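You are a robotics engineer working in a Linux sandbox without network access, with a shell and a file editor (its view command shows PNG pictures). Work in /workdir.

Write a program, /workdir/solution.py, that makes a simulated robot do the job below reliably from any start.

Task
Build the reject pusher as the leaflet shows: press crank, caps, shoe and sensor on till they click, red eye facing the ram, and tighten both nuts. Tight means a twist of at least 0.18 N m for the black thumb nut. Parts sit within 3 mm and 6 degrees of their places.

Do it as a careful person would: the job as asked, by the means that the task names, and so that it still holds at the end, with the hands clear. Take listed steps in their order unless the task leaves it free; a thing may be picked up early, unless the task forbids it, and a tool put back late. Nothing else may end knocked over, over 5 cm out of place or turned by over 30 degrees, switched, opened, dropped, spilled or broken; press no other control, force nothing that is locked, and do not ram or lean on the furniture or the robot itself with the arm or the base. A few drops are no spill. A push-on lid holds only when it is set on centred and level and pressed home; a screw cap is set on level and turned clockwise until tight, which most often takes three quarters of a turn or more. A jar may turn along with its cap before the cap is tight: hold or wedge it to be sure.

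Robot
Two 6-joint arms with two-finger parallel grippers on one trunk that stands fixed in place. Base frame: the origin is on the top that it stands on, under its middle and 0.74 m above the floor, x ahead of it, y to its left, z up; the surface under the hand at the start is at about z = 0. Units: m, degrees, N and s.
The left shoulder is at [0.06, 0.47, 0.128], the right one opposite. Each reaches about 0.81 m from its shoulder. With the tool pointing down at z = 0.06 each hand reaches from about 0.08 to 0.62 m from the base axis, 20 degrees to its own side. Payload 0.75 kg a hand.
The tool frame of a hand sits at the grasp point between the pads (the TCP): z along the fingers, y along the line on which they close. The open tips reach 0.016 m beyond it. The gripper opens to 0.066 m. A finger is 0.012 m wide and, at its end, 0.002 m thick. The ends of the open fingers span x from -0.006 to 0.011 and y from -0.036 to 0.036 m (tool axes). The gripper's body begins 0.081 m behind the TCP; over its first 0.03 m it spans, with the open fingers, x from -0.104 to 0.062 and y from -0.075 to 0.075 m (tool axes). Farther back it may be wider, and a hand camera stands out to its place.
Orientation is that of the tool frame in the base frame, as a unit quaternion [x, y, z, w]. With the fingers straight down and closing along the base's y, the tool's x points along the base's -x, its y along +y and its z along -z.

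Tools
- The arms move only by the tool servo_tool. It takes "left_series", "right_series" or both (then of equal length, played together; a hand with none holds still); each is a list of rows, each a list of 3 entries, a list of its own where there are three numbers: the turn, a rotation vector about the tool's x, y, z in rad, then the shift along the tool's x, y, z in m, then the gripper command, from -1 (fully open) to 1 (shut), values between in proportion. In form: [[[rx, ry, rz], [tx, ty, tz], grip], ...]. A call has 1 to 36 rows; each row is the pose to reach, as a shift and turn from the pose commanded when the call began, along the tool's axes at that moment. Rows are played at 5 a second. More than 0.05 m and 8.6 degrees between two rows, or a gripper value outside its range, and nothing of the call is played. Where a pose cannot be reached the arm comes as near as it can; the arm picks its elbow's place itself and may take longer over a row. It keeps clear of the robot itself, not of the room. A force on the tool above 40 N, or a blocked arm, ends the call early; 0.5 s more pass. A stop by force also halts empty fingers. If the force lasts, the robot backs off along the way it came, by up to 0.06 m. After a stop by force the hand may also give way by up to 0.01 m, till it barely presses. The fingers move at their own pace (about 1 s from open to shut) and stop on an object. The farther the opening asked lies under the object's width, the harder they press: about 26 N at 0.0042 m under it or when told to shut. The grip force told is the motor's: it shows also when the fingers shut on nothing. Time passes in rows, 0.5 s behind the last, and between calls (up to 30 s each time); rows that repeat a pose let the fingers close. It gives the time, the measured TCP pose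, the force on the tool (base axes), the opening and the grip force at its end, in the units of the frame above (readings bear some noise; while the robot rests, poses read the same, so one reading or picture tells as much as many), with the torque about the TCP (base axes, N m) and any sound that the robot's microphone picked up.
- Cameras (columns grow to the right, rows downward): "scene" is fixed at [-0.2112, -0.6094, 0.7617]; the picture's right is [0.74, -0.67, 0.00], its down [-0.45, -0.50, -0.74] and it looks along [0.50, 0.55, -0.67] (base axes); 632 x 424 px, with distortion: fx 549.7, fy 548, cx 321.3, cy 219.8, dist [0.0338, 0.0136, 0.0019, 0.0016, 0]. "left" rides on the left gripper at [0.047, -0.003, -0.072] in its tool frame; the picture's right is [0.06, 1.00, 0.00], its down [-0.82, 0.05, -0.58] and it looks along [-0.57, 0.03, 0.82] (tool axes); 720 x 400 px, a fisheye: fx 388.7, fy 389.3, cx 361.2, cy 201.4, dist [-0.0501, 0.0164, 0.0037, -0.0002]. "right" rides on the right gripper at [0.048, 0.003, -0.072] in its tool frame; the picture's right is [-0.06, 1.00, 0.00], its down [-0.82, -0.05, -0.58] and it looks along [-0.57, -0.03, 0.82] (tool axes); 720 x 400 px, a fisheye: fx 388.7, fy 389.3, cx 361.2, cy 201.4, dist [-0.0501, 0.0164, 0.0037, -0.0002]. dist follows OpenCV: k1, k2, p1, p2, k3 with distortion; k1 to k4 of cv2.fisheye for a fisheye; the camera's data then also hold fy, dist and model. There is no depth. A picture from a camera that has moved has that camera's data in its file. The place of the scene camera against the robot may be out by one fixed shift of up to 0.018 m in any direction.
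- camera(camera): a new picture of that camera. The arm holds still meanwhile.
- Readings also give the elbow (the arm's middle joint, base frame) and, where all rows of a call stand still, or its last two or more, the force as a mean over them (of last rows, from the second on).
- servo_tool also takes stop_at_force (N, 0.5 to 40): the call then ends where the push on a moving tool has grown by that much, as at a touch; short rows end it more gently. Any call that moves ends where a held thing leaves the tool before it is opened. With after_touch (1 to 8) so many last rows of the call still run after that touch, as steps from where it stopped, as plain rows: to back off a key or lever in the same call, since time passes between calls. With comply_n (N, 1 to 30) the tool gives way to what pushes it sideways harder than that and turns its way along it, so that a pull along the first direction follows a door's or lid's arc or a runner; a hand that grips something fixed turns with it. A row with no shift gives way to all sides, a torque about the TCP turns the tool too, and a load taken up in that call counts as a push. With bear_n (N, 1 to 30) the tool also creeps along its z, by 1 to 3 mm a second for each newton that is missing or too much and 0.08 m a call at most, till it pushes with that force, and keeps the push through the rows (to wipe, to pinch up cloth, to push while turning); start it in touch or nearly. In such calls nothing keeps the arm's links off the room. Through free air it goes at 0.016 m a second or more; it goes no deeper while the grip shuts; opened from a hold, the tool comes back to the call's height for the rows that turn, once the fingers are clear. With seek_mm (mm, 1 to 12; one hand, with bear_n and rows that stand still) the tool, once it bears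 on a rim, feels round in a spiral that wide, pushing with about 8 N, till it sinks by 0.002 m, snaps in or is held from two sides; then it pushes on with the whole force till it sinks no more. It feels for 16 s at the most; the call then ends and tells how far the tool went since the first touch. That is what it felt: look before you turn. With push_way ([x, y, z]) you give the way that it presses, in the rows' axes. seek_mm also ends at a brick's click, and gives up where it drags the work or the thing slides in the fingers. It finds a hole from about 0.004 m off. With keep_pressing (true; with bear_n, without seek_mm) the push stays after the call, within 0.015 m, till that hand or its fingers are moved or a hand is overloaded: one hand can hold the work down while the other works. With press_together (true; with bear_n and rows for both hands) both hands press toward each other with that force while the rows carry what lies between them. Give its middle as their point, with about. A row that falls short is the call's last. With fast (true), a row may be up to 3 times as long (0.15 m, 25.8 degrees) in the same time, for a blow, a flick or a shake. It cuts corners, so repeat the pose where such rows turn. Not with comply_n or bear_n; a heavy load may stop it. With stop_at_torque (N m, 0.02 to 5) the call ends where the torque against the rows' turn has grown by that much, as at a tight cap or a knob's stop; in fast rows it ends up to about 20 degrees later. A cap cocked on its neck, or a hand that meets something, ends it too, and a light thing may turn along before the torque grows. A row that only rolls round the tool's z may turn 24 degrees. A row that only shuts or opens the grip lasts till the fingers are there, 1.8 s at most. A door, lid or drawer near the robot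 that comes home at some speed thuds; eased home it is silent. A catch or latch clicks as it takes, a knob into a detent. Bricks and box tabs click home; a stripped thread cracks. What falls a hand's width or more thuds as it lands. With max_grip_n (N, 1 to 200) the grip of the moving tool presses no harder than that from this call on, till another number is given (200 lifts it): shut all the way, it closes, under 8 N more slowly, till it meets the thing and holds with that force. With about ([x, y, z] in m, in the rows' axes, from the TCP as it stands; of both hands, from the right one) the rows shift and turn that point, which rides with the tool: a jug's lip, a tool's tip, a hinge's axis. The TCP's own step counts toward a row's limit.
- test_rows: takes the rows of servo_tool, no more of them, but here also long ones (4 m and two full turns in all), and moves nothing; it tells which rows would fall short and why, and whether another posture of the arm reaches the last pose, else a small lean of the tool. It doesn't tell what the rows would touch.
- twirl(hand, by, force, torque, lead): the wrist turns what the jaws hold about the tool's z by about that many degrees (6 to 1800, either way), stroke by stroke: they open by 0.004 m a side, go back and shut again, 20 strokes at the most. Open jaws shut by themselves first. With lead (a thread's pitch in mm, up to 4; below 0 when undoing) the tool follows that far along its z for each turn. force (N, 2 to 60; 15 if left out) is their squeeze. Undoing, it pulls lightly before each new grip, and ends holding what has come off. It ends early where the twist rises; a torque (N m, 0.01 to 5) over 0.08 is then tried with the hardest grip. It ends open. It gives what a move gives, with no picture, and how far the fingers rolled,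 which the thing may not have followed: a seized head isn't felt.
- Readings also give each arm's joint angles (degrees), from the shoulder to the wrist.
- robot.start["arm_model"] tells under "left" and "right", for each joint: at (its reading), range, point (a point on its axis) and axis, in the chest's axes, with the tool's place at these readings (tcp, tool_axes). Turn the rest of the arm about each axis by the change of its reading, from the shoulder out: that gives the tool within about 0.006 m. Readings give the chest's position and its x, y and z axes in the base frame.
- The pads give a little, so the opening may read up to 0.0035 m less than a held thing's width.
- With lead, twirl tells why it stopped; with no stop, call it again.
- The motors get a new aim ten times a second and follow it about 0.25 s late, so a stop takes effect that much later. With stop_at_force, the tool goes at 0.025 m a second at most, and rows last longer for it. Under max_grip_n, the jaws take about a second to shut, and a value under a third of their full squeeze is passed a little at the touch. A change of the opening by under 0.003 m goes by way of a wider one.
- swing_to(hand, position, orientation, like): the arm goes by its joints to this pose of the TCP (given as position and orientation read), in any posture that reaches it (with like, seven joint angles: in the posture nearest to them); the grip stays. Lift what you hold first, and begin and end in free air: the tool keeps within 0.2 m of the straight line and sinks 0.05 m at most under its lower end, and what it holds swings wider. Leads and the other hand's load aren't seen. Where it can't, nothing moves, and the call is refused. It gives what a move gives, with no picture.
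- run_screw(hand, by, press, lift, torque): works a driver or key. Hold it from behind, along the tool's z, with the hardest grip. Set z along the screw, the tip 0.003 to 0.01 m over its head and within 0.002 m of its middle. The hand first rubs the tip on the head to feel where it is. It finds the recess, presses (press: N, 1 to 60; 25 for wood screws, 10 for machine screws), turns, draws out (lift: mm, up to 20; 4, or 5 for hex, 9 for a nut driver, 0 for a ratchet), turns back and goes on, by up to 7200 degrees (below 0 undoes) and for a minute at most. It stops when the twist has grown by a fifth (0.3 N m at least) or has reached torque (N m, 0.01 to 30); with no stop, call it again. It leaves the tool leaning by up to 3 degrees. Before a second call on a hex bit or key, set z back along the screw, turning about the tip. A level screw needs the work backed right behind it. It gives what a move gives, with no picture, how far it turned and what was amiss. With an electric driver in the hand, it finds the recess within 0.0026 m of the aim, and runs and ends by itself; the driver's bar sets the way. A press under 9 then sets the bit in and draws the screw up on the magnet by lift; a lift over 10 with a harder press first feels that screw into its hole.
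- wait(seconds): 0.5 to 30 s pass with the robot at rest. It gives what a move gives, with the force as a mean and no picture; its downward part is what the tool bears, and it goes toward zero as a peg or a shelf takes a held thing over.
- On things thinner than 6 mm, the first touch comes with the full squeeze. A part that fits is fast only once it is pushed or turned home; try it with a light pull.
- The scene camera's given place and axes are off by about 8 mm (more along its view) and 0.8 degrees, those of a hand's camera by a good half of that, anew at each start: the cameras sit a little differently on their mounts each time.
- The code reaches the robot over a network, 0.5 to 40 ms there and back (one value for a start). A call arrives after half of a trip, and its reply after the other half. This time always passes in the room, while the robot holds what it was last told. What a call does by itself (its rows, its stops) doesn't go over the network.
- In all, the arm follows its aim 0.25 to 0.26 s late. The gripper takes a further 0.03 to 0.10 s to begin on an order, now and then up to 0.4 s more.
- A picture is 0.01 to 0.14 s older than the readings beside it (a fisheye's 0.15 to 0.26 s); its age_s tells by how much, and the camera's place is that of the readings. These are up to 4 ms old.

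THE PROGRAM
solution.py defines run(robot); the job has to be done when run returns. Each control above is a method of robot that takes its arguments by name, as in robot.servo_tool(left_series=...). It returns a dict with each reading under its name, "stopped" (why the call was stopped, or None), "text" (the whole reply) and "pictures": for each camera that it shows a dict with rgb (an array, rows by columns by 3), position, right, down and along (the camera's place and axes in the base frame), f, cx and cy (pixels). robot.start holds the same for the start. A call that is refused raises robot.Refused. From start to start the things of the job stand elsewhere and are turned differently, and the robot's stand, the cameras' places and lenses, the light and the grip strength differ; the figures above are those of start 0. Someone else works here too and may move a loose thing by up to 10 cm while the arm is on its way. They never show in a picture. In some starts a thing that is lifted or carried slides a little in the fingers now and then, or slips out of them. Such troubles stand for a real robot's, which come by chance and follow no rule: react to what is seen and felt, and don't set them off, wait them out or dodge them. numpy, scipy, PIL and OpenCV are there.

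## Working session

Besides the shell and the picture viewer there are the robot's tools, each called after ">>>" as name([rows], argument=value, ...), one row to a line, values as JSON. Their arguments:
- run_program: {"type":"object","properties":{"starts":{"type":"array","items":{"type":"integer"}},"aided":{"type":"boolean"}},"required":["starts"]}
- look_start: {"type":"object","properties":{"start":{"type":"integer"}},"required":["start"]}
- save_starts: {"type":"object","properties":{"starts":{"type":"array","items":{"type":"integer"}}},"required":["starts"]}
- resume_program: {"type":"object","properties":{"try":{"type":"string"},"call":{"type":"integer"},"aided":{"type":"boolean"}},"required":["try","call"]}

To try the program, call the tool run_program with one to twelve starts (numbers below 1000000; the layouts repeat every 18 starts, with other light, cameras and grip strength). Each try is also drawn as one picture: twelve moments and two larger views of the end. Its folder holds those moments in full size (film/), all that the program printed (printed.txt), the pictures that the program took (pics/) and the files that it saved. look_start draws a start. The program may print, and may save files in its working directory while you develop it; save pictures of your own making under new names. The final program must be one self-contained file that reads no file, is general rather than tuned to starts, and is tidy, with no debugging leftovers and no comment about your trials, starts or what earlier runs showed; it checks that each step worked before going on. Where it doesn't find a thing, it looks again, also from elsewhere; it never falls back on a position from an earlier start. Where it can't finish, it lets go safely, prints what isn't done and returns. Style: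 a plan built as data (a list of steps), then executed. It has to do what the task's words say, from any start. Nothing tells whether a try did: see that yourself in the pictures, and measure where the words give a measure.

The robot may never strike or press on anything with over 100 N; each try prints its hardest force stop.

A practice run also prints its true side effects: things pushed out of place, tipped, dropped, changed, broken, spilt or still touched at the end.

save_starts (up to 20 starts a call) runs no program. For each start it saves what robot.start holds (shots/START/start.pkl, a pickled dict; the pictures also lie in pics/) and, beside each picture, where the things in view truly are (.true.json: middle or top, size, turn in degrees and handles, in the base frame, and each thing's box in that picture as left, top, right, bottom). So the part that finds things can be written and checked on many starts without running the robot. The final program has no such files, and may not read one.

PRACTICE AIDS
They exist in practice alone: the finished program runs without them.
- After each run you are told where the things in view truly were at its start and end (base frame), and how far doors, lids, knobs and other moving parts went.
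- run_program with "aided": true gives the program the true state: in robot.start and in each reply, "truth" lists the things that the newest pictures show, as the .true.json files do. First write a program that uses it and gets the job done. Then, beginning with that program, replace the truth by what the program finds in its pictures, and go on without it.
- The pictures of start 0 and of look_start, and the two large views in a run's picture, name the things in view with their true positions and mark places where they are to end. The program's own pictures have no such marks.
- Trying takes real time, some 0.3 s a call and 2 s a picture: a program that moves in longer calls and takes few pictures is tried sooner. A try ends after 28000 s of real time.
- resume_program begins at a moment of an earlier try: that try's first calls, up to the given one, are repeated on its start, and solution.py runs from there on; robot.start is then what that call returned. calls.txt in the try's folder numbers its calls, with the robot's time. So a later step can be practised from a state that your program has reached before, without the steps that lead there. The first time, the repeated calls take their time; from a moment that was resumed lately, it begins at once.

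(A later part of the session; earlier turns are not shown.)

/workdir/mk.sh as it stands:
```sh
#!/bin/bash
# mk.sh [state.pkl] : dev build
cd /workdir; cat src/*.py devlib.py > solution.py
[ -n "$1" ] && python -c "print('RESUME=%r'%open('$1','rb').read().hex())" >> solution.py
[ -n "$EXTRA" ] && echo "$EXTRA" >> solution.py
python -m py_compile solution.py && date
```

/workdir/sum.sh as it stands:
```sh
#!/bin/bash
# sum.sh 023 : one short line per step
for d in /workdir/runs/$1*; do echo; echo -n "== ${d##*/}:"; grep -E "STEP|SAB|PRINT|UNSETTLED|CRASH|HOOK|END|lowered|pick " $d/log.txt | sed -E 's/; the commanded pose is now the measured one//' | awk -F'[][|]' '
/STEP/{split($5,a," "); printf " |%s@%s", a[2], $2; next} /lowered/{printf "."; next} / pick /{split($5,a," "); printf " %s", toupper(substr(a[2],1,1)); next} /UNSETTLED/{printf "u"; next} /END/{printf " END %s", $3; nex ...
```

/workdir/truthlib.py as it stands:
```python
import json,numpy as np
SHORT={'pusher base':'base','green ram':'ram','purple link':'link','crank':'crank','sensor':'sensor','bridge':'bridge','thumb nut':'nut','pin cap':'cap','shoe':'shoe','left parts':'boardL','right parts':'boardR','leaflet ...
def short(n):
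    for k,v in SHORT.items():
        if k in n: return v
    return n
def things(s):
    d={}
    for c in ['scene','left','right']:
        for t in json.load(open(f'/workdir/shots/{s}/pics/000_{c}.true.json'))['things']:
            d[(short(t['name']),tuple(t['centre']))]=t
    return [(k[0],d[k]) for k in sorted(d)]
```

```bash
cd /workdir && ./mk.sh; export OMP_NUM_THREADS=1 OPENBLAS_NUM_THREADS=1; (timeout 570 python sim.py 'range(18)' 2 > v/s1.txt 2>&1 &  timeout 570 python sim2.py d 'range(250,600)' > v/d.txt 2>&1; wait); sed -E 's/\[ ?(\S+) +(\S+) ?\]/(\1,\2)/g' v/s1.txt | cut -c1-250; grep -c ^ok v/d.txt; grep -v ^ok v/d.txt | cut -c1-140
```

```text
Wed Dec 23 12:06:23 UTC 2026
0: | cap R30/30 | cap R15/15 12s 296.0
1: | bridge R15/15 | nut R5/0w26>(0.47,-0.42)t90 R33/45w26>(0.46,-0.42)t15 R | cap R13/15 | shoe R30/30 17s 329.6
2: | nut R15/15w26>(0.39,-0.42)t0 R 18s 311.6
3: | crank L15/15 | nut R5/30w26>(0.38,-0.3)t15 R | cap R15/15 | cap R15/15 12s 298.2
4: | crank L15/15 | ram L15/15 | cap R13/15 12s 301.2
5: | crank L15/15 | cap R35/33w18>(0.13,0.15)t20 L | cap R15/15 13s 312.4
6: | sensor L1/0w14>(0.17,0.14)t90 L37/45w14>(0.16,0.15)t8 L | cap R29/30 | cap R15/15 16s 343.6
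7: | crank L15/15 | cap R15/15 13s 290.8
8: | ram Lw10>(0.16,-0.02)t0 R | cap R14/15 21s 314.6
9: | sensor L30/30 | ram L11/15 | bridge R22/30 | nut Rw26>(0.14,0.07)t0 L | nut R15/15w26>(0.11,0.15)t0 L | cap R9/0w18>(0.14,0.07)t90 L30/40w18>(0.11,0.15)t20 L | shoe R23/30 30s 408.8
10: | cap R30/30 | cap R15/15 12s 288.8
11: | sensor L15/15 | cap R30/30 9s 288.6
12: | crank L10/15 | bridge R30/30w30>(0.18,0.13)t0 L | nut Rw26>(0.11,0.07)t0 L | nut R15/15w26>(0.09,0.15)t0 L | shoe R30/30 22s 378.6
13: | ram L10/15w24>[ 0.14 -0.  ]t0 R15/15 | nut R15/15w26>(0.39,-0.42)t0 R | cap R30/30 22s 346.6
14: | ram Lw24>(0.14,-0.1)t0 R | cap R15/15 15s 310.6
15: | ram L25/33w8>(0.17,-0.02)t20 R | cap R20/15 | shoe R15/15 14s 315.4
16: | sensor L15/15w14>(0.31,-0.08)t0 R30/30 | crank L15/15w60>(0.31,-0.08)t0 R | nut R15/15w26>(0.33,0.05)t0 L | shoe R17/15 22s 403.2
17: | crank L15/15 | ram L14/15 | nut R15/15w26>(0.38,-0.43)t0 R | nut R15/15w26>(0.38,-0.42)t0 R | cap L15/15 | cap R12/15 18s 339.2
189
ERR 360 L15 shoe at [ 230 -461   19] tilt 90 r170 base[445 -33] leaf143 no hand can get at it 0s
```

```bash
cd /workdir && grep -h -A6 -E "pick \w+ w(8|10) " runs/02[3-8]*/log.txt | grep -E "pick|held" | sed -E 's/ +/ /g; s/ q \[.*->/ ->/' | cut -c1-120; grep -A12 "STEP ram c" runs/028_start62/log.txt | grep pick | cut -c1-100
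```

```text
[149|313s|p54] pick right w8 open28 lean53 cost1.0 -> [129.2 -27.1 4.1] [ 92.1 13.7 117.7 -45.1 46.9 -77.1]
[161|340s|p57] held [ 0.2 -0.3 0. -0.3 -0.6 -1.1] gap 0.0066 25.1
[290|518s|p76] pick left w10 open30 lean0 cost0.8 -> [135. -25. 0.] [-77.6 26.3 89.4 0. 64.3 -56.2]
[300|537s|p79] held [-0.1 0.2 -0.1 0.1 -0.2 -0.5] gap 0.009 32.9
[163|347s|p55] pick left w10 open30 lean0 cost0.8 -> [135. -25. 0.] [-77.6 26.3 89.4 0. 64.3 -56.2]
[173|367s|p58] held [-0. 0.1 -0.1 0.7 -0.1 0.1] gap 0.0093 21.8
[252|537s|p90] pick left w10 open30 lean53 cost0.8 -> [131.2 -20.2 4.1] [-82.5 17. 111.5 37.5 27.5 -61.1]
[261|557s|p93] held [ 0. 0.1 0.1 -0.2 0.1 -0. ] gap 0.009 33.0
[148|327s|p54] pick left w10 open30 lean0 cost0.8 -> [160. -25. 0.] [-79. 25.3 91. -0. 63.7 89.6]
[158|353s|p57] held [-0. 0.2 -0.2 -0.5 0.1 -0.1] gap 0.009 30.2
[148|327s|p54]  pick left w10 open30 lean0 cost0.8 q [-71.2   7.  119.1  -0.   53.9 -70.4] -> [160. 
[175|397s|p60]  pick right w24 open44 lean0 cost0.0 q [ 75.4  23.   99.1   0.   57.9 153.9] -> seat 
[609|1127s|p142]  pick right w18 open38 lean0 cost0.0 q [ 35.4  -2.  134.5   0.   47.5  -5.7] -> sea
```

>>> run_program(starts=[64,65,67,68,69,70,71,73,77,88])

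```text
start 64: the program ran to its end; ended at 1222 s after 1119 calls; force stops 0; side effects: none; picture: runs/031_start64/film.png
truly, at the start (base frame, m): pusher base with its motor middle [0.28, 0.031, 0.034], turned -98.0 degrees; green ram middle [0.229, 0.323, 0.026], turned 51.0 degrees; purple link middle [0.303, 0.266, 0.019], turned -90.0 degrees; white bridge middle [0.045, -0.184, 0.005], turned 145.0 degrees; pink crank disc middle [0.436, 0.371, 0.014], turned -28.0 degrees; yellow pin cap middle [0.097, -0.295, 0.007], turned -41.0 degrees; yellow pin cap middle [0.36, -0.188, 0.007], turned 162.0 degrees; black thumb nut middle [0.216, -0.328, 0.016], turned -13.0 degrees; black thumb nut middle [0.306, -0.333, 0.016], turned -58.0 degrees; pink pusher shoe middle [0.133, -0.141, 0.01], turned 161.0 degrees; leaflet middle [0.522, 0.053, 0.133], turned -97.0 degrees; left parts board of the reject pusher middle [0.263, 0.314, 0.008], turned -90.0 degrees; right parts board of the reject pusher middle [0.263, -0.246, 0.004], turned -90.0 degrees
truly, at the end (base frame, m): pusher base with its motor middle [0.279, 0.03, 0.034], turned -99.0 degrees; green ram middle [0.271, -0.027, 0.046], turned -99.0 degrees; purple link middle [0.293, 0.064, 0.052], turned -111.0 degrees; white bridge middle [0.27, -0.031, 0.053], turned 81.0 degrees; pink crank disc middle [0.291, 0.104, 0.05], turned -99.0 degrees; yellow pin cap middle [0.279, 0.027, 0.063], turned -157.0 degrees; yellow pin cap middle [0.308, 0.101, 0.063], turned -108.0 degrees; black thumb nut middle [0.24, -0.027, 0.066], turned -51.0 degrees; black thumb nut middle [0.301, -0.036, 0.066], turned 6.0 degrees; pink pusher shoe middle [0.262, -0.088, 0.058], turned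 -99.0 degrees; blue sensor middle [0.323, 0.044, 0.034], turned -99.0 degrees; left parts board of the reject pusher middle [0.263, 0.314, 0.008], turned -90.0 degrees; right parts board of the reject pusher middle [0.263, -0.246, 0.004], turned -90.0 degrees; leaflet middle [0.522, 0.053, 0.133], turned -97.0 degrees

start 65: the program ran to its end; ended at 1231 s after 879 calls; force stops 0; side effects: none; picture: runs/031_start65/film.png
truly, at the start (base frame, m): pusher base with its motor middle [0.268, 0.022, 0.034], turned -83.0 degrees; green ram middle [0.09, 0.217, 0.018], turned -117.0 degrees; purple link middle [0.303, 0.266, 0.019], turned -90.0 degrees; white bridge middle [0.228, -0.321, 0.013], turned 151.0 degrees; pink crank disc middle [0.453, 0.326, 0.014], turned -122.0 degrees; yellow pin cap middle [0.289, -0.419, 0.007], turned 46.0 degrees; yellow pin cap middle [0.139, -0.217, 0.007], turned -173.0 degrees; black thumb nut middle [0.253, -0.227, 0.016], turned -176.0 degrees; black thumb nut middle [0.116, -0.159, 0.008], turned 165.0 degrees; pink pusher shoe middle [0.053, -0.184, 0.01], turned -13.0 degrees; blue sensor middle [0.211, 0.431, 0.016], turned 84.0 degrees; leaflet middle [0.548, 0.035, 0.133], turned -98.0 degrees; left parts board of the reject pusher middle [0.263, 0.314, 0.008], turned -90.0 degrees; right parts board of the reject pusher middle [0.263, -0.246, 0.004], turned -90.0 degrees
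truly, at the end (base frame, m): pusher base with its motor middle [0.267, 0.021, 0.034], turned -84.0 degrees; green ram middle [0.273, -0.036, 0.046], turned -84.0 degrees; purple link middle [0.272, 0.058, 0.052], turned -97.0 degrees; white bridge middle [0.274, -0.04, 0.053], turned 96.0 degrees; pink crank disc middle [0.259, 0.096, 0.05], turned -85.0 degrees; yellow pin cap middle [0.268, 0.019, 0.063], turned 110.0 degrees; yellow pin cap middle [0.277, 0.098, 0.063], turned 36.0 degrees; black thumb nut middle [0.305, -0.037, 0.066], turned -109.0 degrees; black thumb nut middle [0.243, -0.043, 0.066], turned 133.0 degrees; pink pusher shoe middle [0.28, -0.097, 0.058], turned -84.0 degrees; blue sensor middle [0.306, 0.046, 0.034], turned -84.0 degrees; left parts board of the reject pusher middle [0.263, 0.314, 0.008], turned -90.0 degrees; right parts board of the reject pusher middle [0.263, -0.246, 0.004], turned -90.0 degrees; leaflet middle [0.548, 0.035, 0.133], turned -98.0 degrees

start 67: the program ran to its end; ended at 1362 s after 1126 calls; force stops 0; side effects: none; picture: runs/031_start67/film.png
truly, at the start (base frame, m): pusher base with its motor middle [0.277, 0.017, 0.034], turned -90.0 degrees; green ram middle [0.132, 0.28, 0.024], turned -35.0 degrees; purple link middle [0.287, 0.278, 0.019], turned -88.0 degrees; white bridge middle [0.075, -0.191, 0.005], turned -141.0 degrees; pink crank disc middle [0.521, 0.377, 0.014], turned -135.0 degrees; yellow pin cap middle [0.304, -0.387, 0.007], turned -140.0 degrees; yellow pin cap middle [0.423, -0.257, 0.007], turned -6.0 degrees; black thumb nut middle [0.245, -0.403, 0.008], turned 11.0 degrees; black thumb nut middle [0.163, -0.283, 0.008], turned -90.0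 degrees; pink pusher shoe middle [0.105, -0.073, 0.01], turned -124.0 degrees; blue sensor middle [0.084, 0.058, 0.016], turned -109.0 degrees; leaflet middle [0.514, 0.018, 0.133], turned -100.0 degrees; left parts board of the reject pusher middle [0.245, 0.325, 0.008], turned -88.0 degrees; right parts board of the reject pusher middle [0.263, -0.246, 0.004], turned -90.0 degrees
truly, at the end (base frame, m): pusher base with its motor middle [0.277, 0.017, 0.034], turned -91.0 degrees; green ram middle [0.277, -0.041, 0.046], turned -91.0 degrees; purple link middle [0.287, 0.052, 0.052], turned -104.0 degrees; white bridge middle [0.277, -0.046, 0.053], turned 89.0 degrees; pink crank disc middle [0.278, 0.092, 0.05], turned -90.0 degrees; yellow pin cap middle [0.277, 0.014, 0.063], turned -77.0 degrees; yellow pin cap middle [0.296, 0.091, 0.063], turned -101.0 degrees; black thumb nut middle [0.245, -0.045, 0.066], turned 8.0 degrees; black thumb nut middle [0.307, -0.046, 0.066], turned -38.0 degrees; pink pusher shoe middle [0.276, -0.102, 0.058], turned -91.0 degrees; blue sensor middle [0.318, 0.036, 0.034], turned -91.0 degrees; left parts board of the reject pusher middle [0.245, 0.325, 0.008], turned -88.0 degrees; right parts board of the reject pusher middle [0.263, -0.246, 0.004], turned -90.0 degrees; leaflet middle [0.514, 0.018, 0.133], turned -100.0 degrees

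start 68: the program ran to its end; ended at 1305 s after 1162 calls; force stops 0; side effects: none; picture: runs/031_start68/film.png
truly, at the start (base frame, m): pusher base with its motor middle [0.285, -0.019, 0.034], turned -78.0 degrees; green ram middle [0.051, 0.264, 0.018], turned -83.0 degrees; purple link middle [0.303, 0.216, 0.019], turned -90.0 degrees; white bridge middle [0.18, -0.232, 0.013], turned 59.0 degrees; pink crank disc middle [0.137, 0.186, 0.014], turned -110.0 degrees; yellow pin cap middle [0.435, -0.33, 0.007], turned 29.0 degrees; yellow pin cap middle [0.194, -0.313, 0.015], turned -27.0 degrees; black thumb nut middle [0.076, -0.146, 0.008], turned -170.0 degrees; black thumb nut middle [0.323, -0.327, 0.016], turned 166.0 degrees; pink pusher shoe middle [0.268, -0.47, 0.01], turned -125.0 degrees; blue sensor middle [0.29, 0.381, 0.016], turned -106.0 degrees; leaflet middle [0.529, 0.033, 0.133], turned -77.0 degrees; left parts board of the reject pusher middle [0.263, 0.264, 0.008], turned -90.0 degrees; right parts board of the reject pusher middle [0.263, -0.296, 0.004], turned -90.0 degrees
truly, at the end (base frame, m): pusher base with its motor middle [0.284, -0.02, 0.034], turned -79.0 degrees; green ram middle [0.296, -0.076, 0.046], turned -79.0 degrees; purple link middle [0.286, 0.018, 0.052], turned -92.0 degrees; white bridge middle [0.297, -0.08, 0.053], turned -79.0 degrees; pink crank disc middle [0.27, 0.054, 0.05], turned -79.0 degrees; yellow pin cap middle [0.285, -0.022, 0.063], turned 81.0 degrees; yellow pin cap middle [0.287, 0.057, 0.063], turned 139.0 degrees; black thumb nut middle [0.266, -0.087, 0.066], turned 120.0 degrees; black thumb nut middle [0.327, -0.075, 0.066], turned -149.0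 degrees; pink pusher shoe middle [0.308, -0.136, 0.058], turned -79.0 degrees; blue sensor middle [0.32, 0.008, 0.034], turned -79.0 degrees; right parts board of the reject pusher middle [0.263, -0.296, 0.004], turned -90.0 degrees; left parts board of the reject pusher middle [0.263, 0.264, 0.008], turned -90.0 degrees; leaflet middle [0.529, 0.033, 0.133], turned -77.0 degrees

start 69: the program ran to its end; ended at 1433 s after 1172 calls; force stops 0; side effects: none; picture: runs/031_start69/film.png
truly, at the start (base frame, m): pusher base with its motor middle [0.263, -0.016, 0.034], turned -90.0 degrees; green ram middle [0.164, 0.14, 0.016], turned -2.0 degrees; purple link middle [0.304, 0.225, 0.019], turned -90.0 degrees; white bridge middle [0.31, -0.213, 0.013], turned 71.0 degrees; pink crank disc middle [0.024, 0.192, 0.014], turned -140.0 degrees; yellow pin cap middle [0.404, -0.366, 0.007], turned -131.0 degrees; yellow pin cap middle [0.166, -0.235, 0.01], turned -86.0 degrees; black thumb nut middle [0.302, -0.467, 0.008], turned 98.0 degrees; black thumb nut middle [0.058, -0.263, 0.008], turned 46.0 degrees; pink pusher shoe middle [0.231, -0.443, 0.01], turned 122.0 degrees; blue sensor middle [0.07, 0.264, 0.016], turned 3.0 degrees; leaflet middle [0.524, -0.086, 0.133], turned -98.0 degrees; left parts board of the reject pusher middle [0.263, 0.272, 0.008], turned -90.0 degrees; right parts board of the reject pusher middle [0.257, -0.305, 0.004], turned -93.0 degrees
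truly, at the end (base frame, m): pusher base with its motor middle [0.263, -0.016, 0.034], turned -90.0 degrees; green ram middle [0.263, -0.073, 0.046], turned -89.0 degrees; purple link middle [0.272, 0.02, 0.052], turned -103.0 degrees; white bridge middle [0.263, -0.077, 0.053], turned 90.0 degrees; pink crank disc middle [0.263, 0.059, 0.05], turned -90.0 degrees; yellow pin cap middle [0.262, -0.018, 0.063], turned -71.0 degrees; yellow pin cap middle [0.281, 0.059, 0.063], turned -169.0 degrees; black thumb nut middle [0.232, -0.078, 0.066], turned 110.0 degrees; black thumb nut middle [0.294, -0.078, 0.066], turned -12.0 degrees; pink pusher shoe middle [0.264, -0.134, 0.058], turned -90.0 degrees; blue sensor middle [0.304, 0.004, 0.034], turned -90.0 degrees; right parts board of the reject pusher middle [0.257, -0.305, 0.004], turned -93.0 degrees; left parts board of the reject pusher middle [0.263, 0.272, 0.008], turned -90.0 degrees; leaflet middle [0.524, -0.086, 0.133], turned -98.0 degrees

start 70: the program ran to its end; ended at 1485 s after 1462 calls; force stops 0; side effects: none; picture: runs/031_start70/film.png
truly, at the start (base frame, m): pusher base with its motor middle [0.149, -0.014, 0.034], turned 79.0 degrees; green ram middle [0.034, 0.199, 0.018], turned 18.0 degrees; purple link middle [0.303, 0.216, 0.019], turned -90.0 degrees; white bridge middle [0.173, -0.227, 0.011], turned 180.0 degrees; pink crank disc middle [0.111, 0.333, 0.014], turned 95.0 degrees; yellow pin cap middle [0.368, -0.272, 0.007], turned 152.0 degrees; yellow pin cap middle [0.376, -0.161, 0.007], turned -66.0 degrees; black thumb nut middle [0.372, 0.021, 0.008], turned -118.0 degrees; black thumb nut middle [0.244, -0.459, 0.008], turned 82.0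 degrees; pink pusher shoe middle [0.356, -0.365, 0.016], turned -78.0 degrees; blue sensor middle [0.219, 0.439, 0.016], turned 154.0 degrees; leaflet middle [0.507, -0.07, 0.133], turned -90.0 degrees; left parts board of the reject pusher middle [0.263, 0.264, 0.008], turned -90.0 degrees; right parts board of the reject pusher middle [0.263, -0.296, 0.004], turned -90.0 degrees
truly, at the end (base frame, m): pusher base with its motor middle [0.149, -0.012, 0.034], turned 79.0 degrees; green ram middle [0.16, 0.046, 0.046], turned 79.0 degrees; purple link middle [0.133, -0.045, 0.052], turned 66.0 degrees; white bridge middle [0.161, 0.05, 0.053], turned -101.0 degrees; pink crank disc middle [0.134, -0.085, 0.05], turned 78.0 degrees; yellow pin cap middle [0.149, -0.008, 0.063], turned 77.0 degrees; yellow pin cap middle [0.117, -0.081, 0.063], turned -136.0 degrees; black thumb nut middle [0.13, 0.055, 0.066], turned -108.0 degrees; black thumb nut middle [0.191, 0.043, 0.066], turned -109.0 degrees; pink pusher shoe middle [0.172, 0.106, 0.058], turned 79.0 degrees; blue sensor middle [0.105, -0.023, 0.034], turned 79.0 degrees; right parts board of the reject pusher middle [0.263, -0.296, 0.004], turned -90.0 degrees; left parts board of the reject pusher middle [0.263, 0.264, 0.008], turned -90.0 degrees; leaflet middle [0.507, -0.07, 0.133], turned -90.0 degrees

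start 71: the program ran to its end; ended at 1321 s after 1309 calls; force stops 0; side effects: none; picture: runs/031_start71/film.png
truly, at the start (base frame, m): pusher base with its motor middle [0.272, 0.042, 0.034], turned -90.0 degrees; green ram middle [0.026, 0.301, 0.018], turned 53.0 degrees; purple link middle [0.303, 0.266, 0.019], turned -90.0 degrees; white bridge middle [0.381, -0.178, 0.005], turned -179.0 degrees; pink crank disc middle [0.253, 0.489, 0.014], turned -177.0 degrees; yellow pin cap middle [0.38, -0.058, 0.007], turned 162.0 degrees; yellow pin cap middle [0.288, -0.245, 0.015], turned 150.0 degrees; black thumb nut middle [0.095, -0.32, 0.008], turned 46.0 degrees; black thumb nut middle [0.248, -0.405, 0.008], turned -168.0 degrees; pink pusher shoe middle [0.114, -0.052, 0.01], turned 171.0 degrees; blue sensor middle [0.186, 0.115, 0.016], turned -6.0 degrees; leaflet middle [0.539, 0.093, 0.133], turned -90.0 degrees; right parts board of the reject pusher middle [0.263, -0.246, 0.004], turned -90.0 degrees; left parts board of the reject pusher middle [0.263, 0.314, 0.008], turned -90.0 degrees
truly, at the end (base frame, m): pusher base with its motor middle [0.272, 0.042, 0.034], turned -91.0 degrees; green ram middle [0.271, -0.015, 0.046], turned -90.0 degrees; purple link middle [0.281, 0.079, 0.052], turned -103.0 degrees; white bridge middle [0.272, -0.019, 0.053], turned 90.0 degrees; pink crank disc middle [0.273, 0.117, 0.05], turned -90.0 degrees; yellow pin cap middle [0.291, 0.117, 0.063], turned 125.0 degrees; yellow pin cap middle [0.272, 0.04, 0.063], turned 178.0 degrees; black thumb nut middle [0.302, -0.02, 0.066], turned 40.0 degrees; black thumb nut middle [0.24, -0.019, 0.066], turned -171.0 degrees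; pink pusher shoe middle [0.271, -0.076, 0.058], turned -91.0 degrees; blue sensor middle [0.313, 0.062, 0.034], turned -90.0 degrees; left parts board of the reject pusher middle [0.263, 0.314, 0.008], turned -90.0 degrees; right parts board of the reject pusher middle [0.263, -0.246, 0.004], turned -90.0 degrees; leaflet middle [0.539, 0.093, 0.133], turned -90.0 degrees

start 73: the program ran to its end; ended at 1371 s after 980 calls; force stops 0; side effects: none; picture: runs/031_start73/film.png
truly, at the start (base frame, m): pusher base with its motor middle [0.226, -0.003, 0.034], turned -87.0 degrees; green ram middle [0.118, 0.27, 0.023], turned 128.0 degrees; purple link middle [0.277, 0.243, 0.019], turned -98.0 degrees; white bridge middle [0.352, 0.023, 0.005], turned 143.0 degrees; pink crank disc middle [0.364, 0.269, 0.014], turned -120.0 degrees; yellow pin cap middle [0.175, -0.19, 0.015], turned 40.0 degrees; yellow pin cap middle [0.267, -0.414, 0.007], turned 20.0 degrees; black thumb nut middle [0.317, -0.414, 0.012], turned 5.0 degrees; black thumb nut middle [0.371, -0.215, 0.008], turned 84.0 degrees; pink pusher shoe middle [0.188, -0.367, 0.018], turned 134.0 degrees; blue sensor middle [0.229, 0.341, 0.024], turned -61.0 degrees; leaflet middle [0.539, -0.084, 0.133], turned -97.0 degrees; left parts board of the reject pusher middle [0.243, 0.296, 0.008], turned -98.0 degrees; right parts board of the reject pusher middle [0.252, -0.289, 0.004], turned -94.0 degrees
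truly, at the end (base frame, m): pusher base with its motor middle [0.225, -0.004, 0.034], turned -87.0 degrees; green ram middle [0.228, -0.062, 0.046], turned -87.0 degrees; purple link middle [0.232, 0.032, 0.052], turned -100.0 degrees; white bridge middle [0.229, -0.066, 0.053], turned 93.0 degrees; pink crank disc middle [0.222, 0.071, 0.05], turned -87.0 degrees; yellow pin cap middle [0.24, 0.072, 0.063], turned -83.0 degrees; yellow pin cap middle [0.225, -0.007, 0.063], turned 30.0 degrees; black thumb nut middle [0.198, -0.068, 0.066], turned -94.0 degrees; black thumb nut middle [0.26, -0.065, 0.066], turned 116.0 degrees; pink pusher shoe middle [0.231, -0.123, 0.058], turned -87.0 degrees; blue sensor middle [0.265, 0.018, 0.034], turned -87.0 degrees; right parts board of the reject pusher middle [0.252, -0.289, 0.004], turned -94.0 degrees; left parts board of the reject pusher middle [0.243, 0.296, 0.008], turned -98.0 degrees; leaflet middle [0.539, -0.084, 0.133], turned -97.0 degrees

start 77: the program ran to its end; ended at 1243 s after 1072 calls; force stops 0; side effects: none; picture: runs/031_start77/film.png
truly, at the start (base frame, m): pusher base with its motor middle [0.281, 0.029, 0.034], turned -82.0 degrees; green ram middle [0.313, 0.432, 0.025], turned 64.0 degrees; purple link middle [0.309, 0.269, 0.019], turned -93.0 degrees; white bridge middle [0.126, -0.112, 0.005], turned 26.0 degrees; pink crank disc middle [0.071, 0.308, 0.014], turned -77.0 degrees; yellow pin cap middle [0.401, -0.145, 0.009], turned 161.0 degrees; yellow pin cap middle [0.362, -0.329, 0.007], turned -167.0 degrees; black thumb nut middle [0.468, -0.236, 0.008], turned -42.0 degrees; black thumb nut middle [0.053, -0.206, 0.008], turned -74.0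 degrees; pink pusher shoe middle [0.215, -0.208, 0.018], turned -166.0 degrees; blue sensor middle [0.143, 0.145, 0.016], turned 1.0 degrees; leaflet middle [0.522, 0.045, 0.133], turned -90.0 degrees; right parts board of the reject pusher middle [0.263, -0.246, 0.004], turned -90.0 degrees; left parts board of the reject pusher middle [0.272, 0.32, 0.008], turned -93.0 degrees
truly, at the end (base frame, m): pusher base with its motor middle [0.281, 0.029, 0.034], turned -82.0 degrees; green ram middle [0.289, -0.028, 0.046], turned -82.0 degrees; purple link middle [0.285, 0.066, 0.052], turned -95.0 degrees; white bridge middle [0.29, -0.033, 0.053], turned -82.0 degrees; pink crank disc middle [0.271, 0.103, 0.05], turned -83.0 degrees; yellow pin cap middle [0.289, 0.105, 0.063], turned 0.0 degrees; yellow pin cap middle [0.282, 0.027, 0.063], turned -124.0 degrees; black thumb nut middle [0.32, -0.029, 0.066], turned -162.0 degrees; black thumb nut middle [0.259, -0.037, 0.066], turned -153.0 degrees; pink pusher shoe middle [0.298, -0.088, 0.058], turned -82.0 degrees; blue sensor middle [0.319, 0.054, 0.034], turned -82.0 degrees; left parts board of the reject pusher middle [0.272, 0.32, 0.008], turned -93.0 degrees; right parts board of the reject pusher middle [0.263, -0.246, 0.004], turned -90.0 degrees; leaflet middle [0.522, 0.045, 0.133], turned -90.0 degrees

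start 88: the program ran to its end; ended at 1757 s after 1572 calls; force stops 0; side effects: none; picture: runs/031_start88/film.png
truly, at the start (base frame, m): pusher base with its motor middle [0.149, -0.014, 0.034], turned 79.0 degrees; green ram middle [0.034, 0.199, 0.018], turned 18.0 degrees; purple link middle [0.303, 0.216, 0.019], turned -90.0 degrees; white bridge middle [0.173, -0.227, 0.011], turned 180.0 degrees; pink crank disc middle [0.111, 0.333, 0.014], turned 95.0 degrees; yellow pin cap middle [0.368, -0.272, 0.007], turned 152.0 degrees; yellow pin cap middle [0.376, -0.161, 0.007], turned -66.0 degrees; black thumb nut middle [0.372, 0.021, 0.008], turned -118.0 degrees; black thumb nut middle [0.244, -0.459, 0.008], turned 82.0 degrees; pink pusher shoe middle [0.356, -0.365, 0.016], turned -78.0 degrees; blue sensor middle [0.219, 0.439, 0.016], turned 154.0 degrees; leaflet middle [0.507, -0.07, 0.133], turned -90.0 degrees; left parts board of the reject pusher middle [0.263, 0.264, 0.008], turned -90.0 degrees; right parts board of the reject pusher middle [0.263, -0.296, 0.004], turned -90.0 degrees
truly, at the end (base frame, m): pusher base with its motor middle [0.148, -0.013, 0.034], turned 79.0 degrees; green ram middle [0.159, 0.045, 0.046], turned 79.0 degrees; purple link middle [0.133, -0.046, 0.052], turned 67.0 degrees; white bridge middle [0.16, 0.047, 0.053], turned -101.0 degrees; pink crank disc middle [0.134, -0.087, 0.05], turned 78.0 degrees; yellow pin cap middle [0.149, -0.009, 0.063], turned 70.0 degrees; yellow pin cap middle [0.116, -0.083, 0.063], turned -140.0 degrees; black thumb nut middle [0.13, 0.053, 0.066], turned -99.0 degrees; black thumb nut middle [0.191, 0.041, 0.066], turned -133.0 degrees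; pink pusher shoe middle [0.171, 0.105, 0.058], turned 79.0 degrees; blue sensor middle [0.104, -0.025, 0.034], turned 79.0 degrees; right parts board of the reject pusher middle [0.263, -0.296, 0.004], turned -90.0 degrees; left parts board of the reject pusher middle [0.263, 0.264, 0.008], turned -90.0 degrees; leaflet middle [0.507, -0.07, 0.133], turned -90.0 degrees
```

```bash
cd /workdir && ./sum.sh 031 | sed -E 's/ +/ /g'; grep -H "SEAT crank s" runs/031*/log.txt | sed -E 's/runs\/0([0-9]+)_start([0-9]+).*\[ *(\S+) +(\S+) +(\S+) .*/\2:\5/' | tr '\n' ' '
```

```text
== 031_start64: |survey@0 |sensor@70 L. |crank@130 L. |ram@164 L. |bridge@217 R. |first@362 R... |second@498 R. |link@723 L. |crank@773 R. |ram@814 R. |shoe@1086 R. END 1222s
== 031_start65: |survey@0 |sensor@70 L. |crank@170 L. |ram@205 L. |bridge@330 R. |first@385 R... |second@526 R. |link@650 L. |crank@701 R. |ram@750 R. |shoe@788 R. END 1231s
== 031_start67: |survey@0 |sensor@71 L. |crank@109 L. |ram@150 L. R. |bridge@290 R. |first@379 R. |second@608 R. R. |link@937 L. |crank@989 R. |ram@1033 R.. |shoe@1088 R. END 1362s
== 031_start68: |survey@0 |sensor@71 L. |crank@112 L. |ram@145 L. R. |bridge@339 R. |first@379 R... |second@524 R. |link@810 L. |crank@863 R. |ram@1055 R. |shoe@1092 R. END 1305s
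== 031_start69: |survey@0 |sensor@71 L.
 !![160 p41] PRINT sensor: it popped loose L. |crank@204 L. |ram@402 R. R. |bridge@487 R. |first@530 R... |second@828 R. |link@965 L. |crank@1025 R. |ram@1069 R. |shoe@1106 R. END 1433s
== 031_start70: |survey@0 |sensor@73 L. R. |crank@156 L. R. |ram@596 L. |bridge@776 R.. |first@827 L... |second@995 R. L... |link@1301 L. |crank@1351 R. |ram@1388 R. |shoe@1422 R. END 1485s
== 031_start71: |survey@0 |sensor@70 L. |crank@101 L. |ram@239 L. |bridge@397 R. |first@437 R. R... |second@839 R. R. |link@1140 L. |crank@1192 L. |ram@1238 R. |shoe@1274 R. END 1322s
== 031_start73: |survey@0 |sensor@70 L. |crank@148 L. |ram@178 L. |bridge@298 R. |first@338 R... |second@470 R. R. R. |link@637 L. |crank@686 R. |ram@724 R. |shoe@811 R. R. END 1371s
== 031_start77: |survey@0 |sensor@70 L. |crank@103 L. |ram@408 L. |bridge@462 R. |first@502 R. |second@612 R. |link@889 L. |crank@937 R. L. |ram@1000 R. |shoe@1037 R. END 1243s
== 031_start88: |survey@0 |sensor@70 L. R. |crank@154 L. R
 !![568 p59] PRINT crank: stopped in row 19 (right hand): the held thing left the tool R. |ram@680 L. |bridge@860 R. |first@903 L.... |second@1092 R. L... |link@1398 L. |crank@1451 R. |ram@1489 R. |shoe@1528 R. END 1757s
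64:-0.7 65:-0.9 67:-0.2 68:-0.8 69:0.8 70:-0.3 71:-0. 73:-0.4 77:0.2 88:-0.3 
```

```bash
cd /workdir && ls && wc -l src/*.py && cat lg.sh && ./lg.sh 031_start69 70 204 refit | head -80
```

```text
__pycache__
base_poses.pkl
comp.py
dbg.py
dev.py
dev0.py
devlib.py
dims.py
drift.py
ed.py
exp1.py
exp2.py
exp3.py
exp4.py
exp5.py
exp6.py
exp7.py
held.py
idt.py
kin0.py
lg.sh
lib0.py
m_base.py
m_fing.py
m_kin.py
m_parts.py
m_parts2.py
mk.sh
mks.sh
mo.py
mont.py
moved.py
mover.py
mv.py
nuts.py
pics
rank.py
rec.py
rel.py
runs
sab.py
seat.py
shots
show_truth.py
sim.py
sim2.py
slidet.py
solution.py
src
src_v020
src_v025
src_v028
st.py
start0
stock.py
sum.sh
surv.py
t.py
t2.py
tr.py
truthlib.py
v
   99 src/10_head.py
  134 src/20_shapes.py
   93 src/30_models.py
   99 src/35_parts.py
  273 src/40_view.py
  174 src/45_find.py
  279 src/50_arm.py
  226 src/60_plan.py
  201 src/70_bench.py
  241 src/80_work.py
  113 src/90_plan.py
 1932 total
#!/bin/bash
# lg.sh run from to [grep -v pattern]
awk -F'[][|]' -v a=$2 -v b=$3 '$2>=a && $2<=b' /workdir/runs/$1/log.txt | grep -vE "head pan|every row is|would fall short" | grep -vE "${4:-@@@}" | sed -E 's/ +/ /g; s/\|[0-9]+s//; s/\[ /[/g; s/; the commanded pose is now the measured one//' | cut -c1-170
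[71|p31] cal [1.1 0. 0.2 -2. -0.7 6.9] [-0.5 -0.2 0.1 1.3 -0.9 -0.3] [-89.8 267.7 -15.4]
[71|p31] stock SENSOR[74 263 16] CRANK[28 190 14] RAM[167 147 23] BRIDGE[314 -212 14] NUT[64 -263 6] NUT[305 -467 6] LINK[307 225 17] CAP[409 -367 3] CAP[172 -234 10] SHO
[71|p31] STEP sensor cpu 42 rss 221 12:21:55
[81|p34] identify SENSOR 1.03 marks 0.96 tilt 0 yaw 2 [72.4 261.4 15.6] foot -0.4 3
[125|p34] pick left w20 open40 lean0 cost0.2 q [-86.6 -13.3 145.2 -0. 48.1 1.1] -> seat [-62.2 39. 65. -0. 76.1 117.6]
[138|p37] held [0.1 0.1 0. -0.3 0.2 -0.8] gap 0.0188 32.5
[148|p39] lower from [-0.3 -0.3 12.6]
[153|p39] ~ heard: snap
[153|p39] lowered; left [-0.4 -0.5 0.9] F [2.2, -6.9, 7.9]
[155|p39] ~ heard: pop
[160|p41] SEAT sensor score 0.82 n280 [0.3 -0. 0.8 0.1 0. 0.2] clicked False
[160|p41] PRINT sensor: it popped loose
[160|p41] free_hands
[172|p44] identify SENSOR 0.60 marks 0.96 tilt 0 yaw -89 [308.6 4.3 33.2] foot 17.3 3
[172|p44] pick left w14 open34 lean0 cost0.0 q [-62.1 40.1 63. 0. 76.9 27.3] -> seat [-61.9 40.2 62.9 -0.5 77.1 27.9]
[179|p46] ~ heard: snap
[180|p46] ~ heard: pop
[181|p47] held [0. 0. 0. -0.1 0.2 0.5] gap 0.0129 32.9
[192|p50] lower from [-0.1 0.3 13.7]
[197|p50] ~ heard: snap
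[197|p50] lowered; left [-0. -0.5 0.8] F [3.7, -4.6, 8.3]
[204|p52] SEAT sensor score 0.82 n218 [0.1 -0.1 -0. 0.1 0.2 -0.1] clicked True
[204|p52] STEP crank cpu 56 rss 221 12:25:30
```

```bash
cd /workdir && sed -n 1,400p runs/031_start69/calls.txt | awk '{print}' | cut -c1-220 | sed -n '145,160p'; cat src/80_work.py
```

```text
145 219.9 s servo_tool
146 221.0 s servo_tool
147 221.0 s camera
148 222.4 s servo_tool
149 223.9 s servo_tool
150 225.4 s servo_tool
151 227.0 s servo_tool
152 228.5 s servo_tool
153 230.0 s servo_tool
154 231.2 s servo_tool
155 233.5 s servo_tool
156 234.8 s servo_tool
157 241.0 s servo_tool
158 241.0 s camera
159 246.0 s servo_tool
160 246.0 s camera
# ---------------------------------------------------------------- handling parts

PECKS = [0 * Z] + [carry(turn(Z * angle * DEG), radius * MM * X)
                   for radius, angles in ((0, (0,)), (1.2, (0, 180, 90, 270)), (2.2, (45, 225, 135, 315)))
                   for angle in angles]
FREE_RUN = 5.4 * 360 * DEG  # a nut spins freely for somewhat more than this
TIGHT = 0.24                # N m beyond friction; more than is asked, as the readings are rough
TWIST_RATE = 0.018 / DEG    # N m per radian by which the twist of a seated nut may grow


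def pick_up(bench, item, move):
    arm, grip, shape, at = move.arm, move.grip, item.shape, item.at
    bench.go(arm, at @ drawn_back(shape, grip, 0.025))
    for span in (36, 14):
        found = refit(shape, at, arm.look(), leeway([0.05, 0.05, 1], [3, 3, 0.15], at), span, bench.things(item))
        if found.score < 0.25 or norm(found.at[:3, 3] - item.at[:3, 3]) > 0.015:
            raise Setback('it has moved')
        at = found.at
        if abs(arm.gap - move.opening) > 1.5 * MM:
            arm.set_fingers(move.opening)
        arm.settle(at @ drawn_back(shape, grip, 6 * MM), 1.2 * MM)
    if not arm.settle(at @ grip.at, 0.7 * MM):
        raise Setback('the fingers did not get round it')
    held = inverse(arm.tool) @ at
    arm.set_fingers(0)
    if not -4.5 * MM < arm.gap - grip.width < 2.5 * MM:
        raise Setback('the fingers missed it')
    pinched = held @ grip.at @ shift(PAD)
    arm.load = shape, shift(-Y * pinched[1, 3]) @ turned(held, swing(pinched[:3, 1], Y), pinched[:3, 3])
    bench.loose.remove(item)
    arm.glide(shift(0.024 * Z) @ arm.tool)
    bench.sight_load(arm)


def let_go(arm, by=8 * MM):
    """Opens the fingers by that much, draws them back from what they held, and opens them fully."""
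    shape, held = arm.load
    points = carry(held, shape.points)
    arm.set_fingers(arm.gap + by)
    arm.load = None
    arm.glide(arm.tool @ shift(Z * (points[:, 2].min(where=np.abs(points[:, 0]) < 0.022, initial=0) - 0.05)))
    arm.set_fingers(OPEN)


def set_down(bench, move):
    arm, (shape, held) = move.arm, move.arm.load
    tool = move.target @ inverse(held)
    bench.go(arm, shift(0.022 * Z) @ tool)
    arm.settle(shift(6 * MM * Z) @ tool, 2 * MM)
    arm.lower(shift(-4 * MM * Z) @ tool)
    bench.loose.append(Loose(shape, move.rest))
    let_go(arm, 0.02)


def choose_move(bench, part, item, shunned):
    """The move that takes a loose part to its seat, or else to a spot where it is easier to take."""
    def leads_on(grip):
        return way_to_seat([(0, Move(taker, grip, OPEN))], room, part, bench.base, taker)

    taker = bench.nearest_arm((bench.base @ part.seat)[:3, 3])
    for graze in (0, 2 * MM):
        room = bench.room(item, graze)
        takes = ways_to_take(bench.arms, room, part, item.at, shunned)
        move = way_to_seat(takes, room, part, bench.base, taker)
        for up in part.stands:
            move = move or way_to_spot(takes, room, part, up, taker, item.at[:3, 3], leads_on)
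        if move:
            return move
    raise Lost('no hand can get at it')


def fetch(bench, part, tried):
    """Gets the part into a hand that can mount it, by way of a better spot where need be.

    Grips tried before are shunned, and those used now are added to them.
    """
    goal, shunned = (bench.base @ part.seat)[:3, 3], tuple(tried)
    items = [item for item in bench.loose if item.shape is part.shape]
    if not items:
        raise Lost('it was not found')
    item = min(items, key=lambda item: norm(item.at[:3, 3] - goal))
    for _ in range(6):
        bench.inspect(item)
        move = choose_move(bench, part, item, shunned)
        tried.append(move.grip)
        pick_up(bench, item, move)
        if move.seat is not None:
            return move
        set_down(bench, move)
        item = bench.loose[-1]
    raise Setback('it could not be set upright within reach')


def over(bench, move, offset):
    """The tool's pose that holds the part at an offset from its seat."""
    return bench.base @ shift(offset) @ move.seat @ inverse(move.arm.load[1])


def line_up(bench, part, move, height):
    """Brings the held part to a height over its seat, till a new picture changes nothing."""
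    arm = move.arm
    for _ in range(4):
        goal, holes = over(bench, move, height * Z), carry(arm.load[1], np.array(part.holes) * MM)
        arm.settle(goal, 0.6 * MM, holes)
        bench.sight(arm)
        if np.abs(carry(over(bench, move, height * Z), holes) - carry(goal, holes))[:, :2].max() < 0.5 * MM:
            break


def put_on(bench, part, move):
    """Lines the held part up over its seat by sight and lowers it, feeling for the way in.

    A nut goes on so short a way that, in doubt, the height of its stud is felt too.
    """
    arm, pecks, stud_top = move.arm, list(PECKS), 0
    if part.turns:
        pecks.insert(1, 4.5 * MM * (move.seat @ move.grip.at)[:3, 1])
    bench.go(arm, over(bench, move, max(CRUISE - part.seat[2, 3], part.entry + 0.02) * Z))
    bench.sight(arm)
    for aside in pecks:
        line_up(bench, part, move, part.entry + 5 * MM)
        arm.settle(over(bench, move, aside + (part.entry + 3 * MM) * Z), 0.5 * MM,
                   carry(arm.load[1], np.array(part.holes) * MM))
        arm.lower(over(bench, move, aside - 2 * MM * Z))
        height, rim = arm.tool[2, 3], over(bench, move, part.entry * Z)[2, 3]
        stud_top = max(stud_top, height, rim)
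        if arm.clicked or height < (stud_top - 2 * MM if part.turns else rim - 0.45 * part.entry):
            return
        arm.glide(shift(4 * MM * Z) @ arm.tool, free=False)
    raise Setback('it would not go on')


def centre_ram(bench):
    """Shifts the ram along its slide by closing the fingers where its pin belongs, unless that is covered."""
    arm = bench.nearest_arm(bench.base[:3, 3])
    for _, move in ways_to_take([arm], bench.room(PARTS['ram']), RAM_PIN, bench.base @ RAM_PIN.seat)[:1]:
        tools = [RAM_PIN.seat @ at for at in (drawn_back(RAM, move.grip, 0.02), move.grip.at)]
        bench.go(arm, bench.base @ tools[0])
        arm.set_fingers(move.opening)
        for within in (1 * MM, 0.4 * MM):
            bench.mend_base(arm.look(), [(RAM, bench.base @ RAM_PIN.seat)] * ('ram' not in bench.mounted))
            arm.settle(bench.base @ tools[1], within)
        arm.set_fingers(0)
        pinched = abs(arm.gap - move.grip.width) < 4 * MM
        arm.set_fingers(move.opening)
        arm.glide(bench.base @ tools[0])
        arm.set_fingers(OPEN)
        if not pinched:
            raise Setback("the fingers missed the ram's pin")
    return arm


def confirm(bench, part, arm):
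    """Makes sure by sight that a part sits on its seat."""
    found = bench.measure(arm, part)
    if found.score < 0.33:
        raise Lost('it does not show in its place')
    miss = untwist(inverse(part.seat) @ found.at)
    if max(norm(miss[3:5]), miss[5]) > 3 * MM or norm(miss[:2 if len(part.twins) > 2 else 3]) > 5 * DEG:
        if part is not bench.threaded:
            bench.loose.append(Loose(part.shape, bench.base @ found.at))
        raise Setback('it does not sit right')


def roll_range(bench, arm, opening):
    """Between which angles the last joint can turn the hand where it is."""
    room, joints = Room(bench.stand + bench.leaflet), arm.joints + arm.offsets
    barred = [angle for angle in np.arange(-165, 166, 5) * DEG
              if not room.fits(arm.forward(np.r_[joints[:5], angle]), opening, 6 * MM)]
    return (max([angle for angle in barred if angle < joints[5]], default=-165 * DEG) + 5 * DEG,
            min([angle for angle in barred if angle >= joints[5]], default=165 * DEG) - 5 * DEG)


def screw_down(bench, part, arm):
    """Turns a nut on its stud stroke by stroke: fast through its free run, then step by step till it is tight."""
    def hold(angle, lift=0.0):
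        upright = bench.base @ part.seat @ shift((22.5 * MM + lift) * Z) @ DOWN
        return arm.forward(np.r_[arm.solve(upright)[:5], angle])

    opening, twists = 36 * MM, [0.06] * 3
    arm.release(opening)
    if not arm.load:
        bench.go(arm, max((hold(angle * DEG, 0.03) for angle in range(-150, 151, 50)),
                          key=lambda tool: bench.room().gap(PALM, tool)))
    arm.load = None
    first, last = roll_range(bench, arm, opening)
    for _ in range(int(12 * 360 * DEG / max(last - first, 90 * DEG))):
        arm.roll(first - arm.command[5])
        bench.mend_base(arm.look(), bench.assembly()[-1:])
        if not arm.settle(hold(first), 0.8 * MM, [0 * Z]):
            raise Setback('the fingers did not get round it')
        arm.set_fingers(0)
        if arm.gap < 20 * MM:
            bench.threaded = None
            raise Lost('it fell off its stud')
        if spin := min(bench.free_run, last - first):
            bench.free_run -= spin
            arm.push(3)
            arm.roll(spin, stop_at_torque=0.25)
        while not bench.free_run and arm.command[5] < last - 10 * DEG and arm.gap > 22 * MM:
            enough = TIGHT + min(np.median(twists), 0.09)
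            arm.roll(np.clip((enough - twists[-1]) / TWIST_RATE, 4 * DEG, 13 * DEG))
            twists.append(arm.reading('torque')[2])
            if np.mean(sorted(twists)[-3:]) > enough:
                arm.release(opening)
                arm.glide(shift(0.03 * Z) @ arm.tool)
                arm.set_fingers(OPEN)
                return
        arm.release(opening)
    raise Setback('it did not get tight')


def free_hands(bench):
    """Draws the hands back to their homes after a setback."""
    for arm in sorted(bench.arms, key=lambda arm: arm.tool[2, 3]):
        if arm.load:
            arm.set_fingers(0)
            if arm.gap < 4 * MM:
                arm.load, bench.stale = None, True
        elif arm.grip == 1:
            arm.release(arm.gap + 0.01)
        if arm.tool[2, 3] < 0.12:
            arm.glide(shift(0.03 * Z) @ arm.tool if arm.load else arm.tool @ shift(-0.03 * Z), free=False)
        bench.park(arm)
        arm.reset(arm.home)
        if not arm.load:
            arm.set_fingers(OPEN)


def unload(bench):
    """Sets down what the hands still hold."""
    for arm in [arm for arm in bench.arms if arm.load]:
        shape, held = arm.load
        part = next(part for part in PARTS.values() if part.shape is shape)
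        takes = [(0, Move(arm, Grip(inverse(held) @ shift(-3 * MM * Z), arm.gap, True, 0), OPEN))]
        moves = (way_to_spot(takes, bench.room(), part, up, arm, arm.tool[:3, 3]) for up in part.stands)
        if not (move := next(filter(None, moves), None)):
            raise Lost('there is no spot to set it down')
        set_down(bench, move)
```

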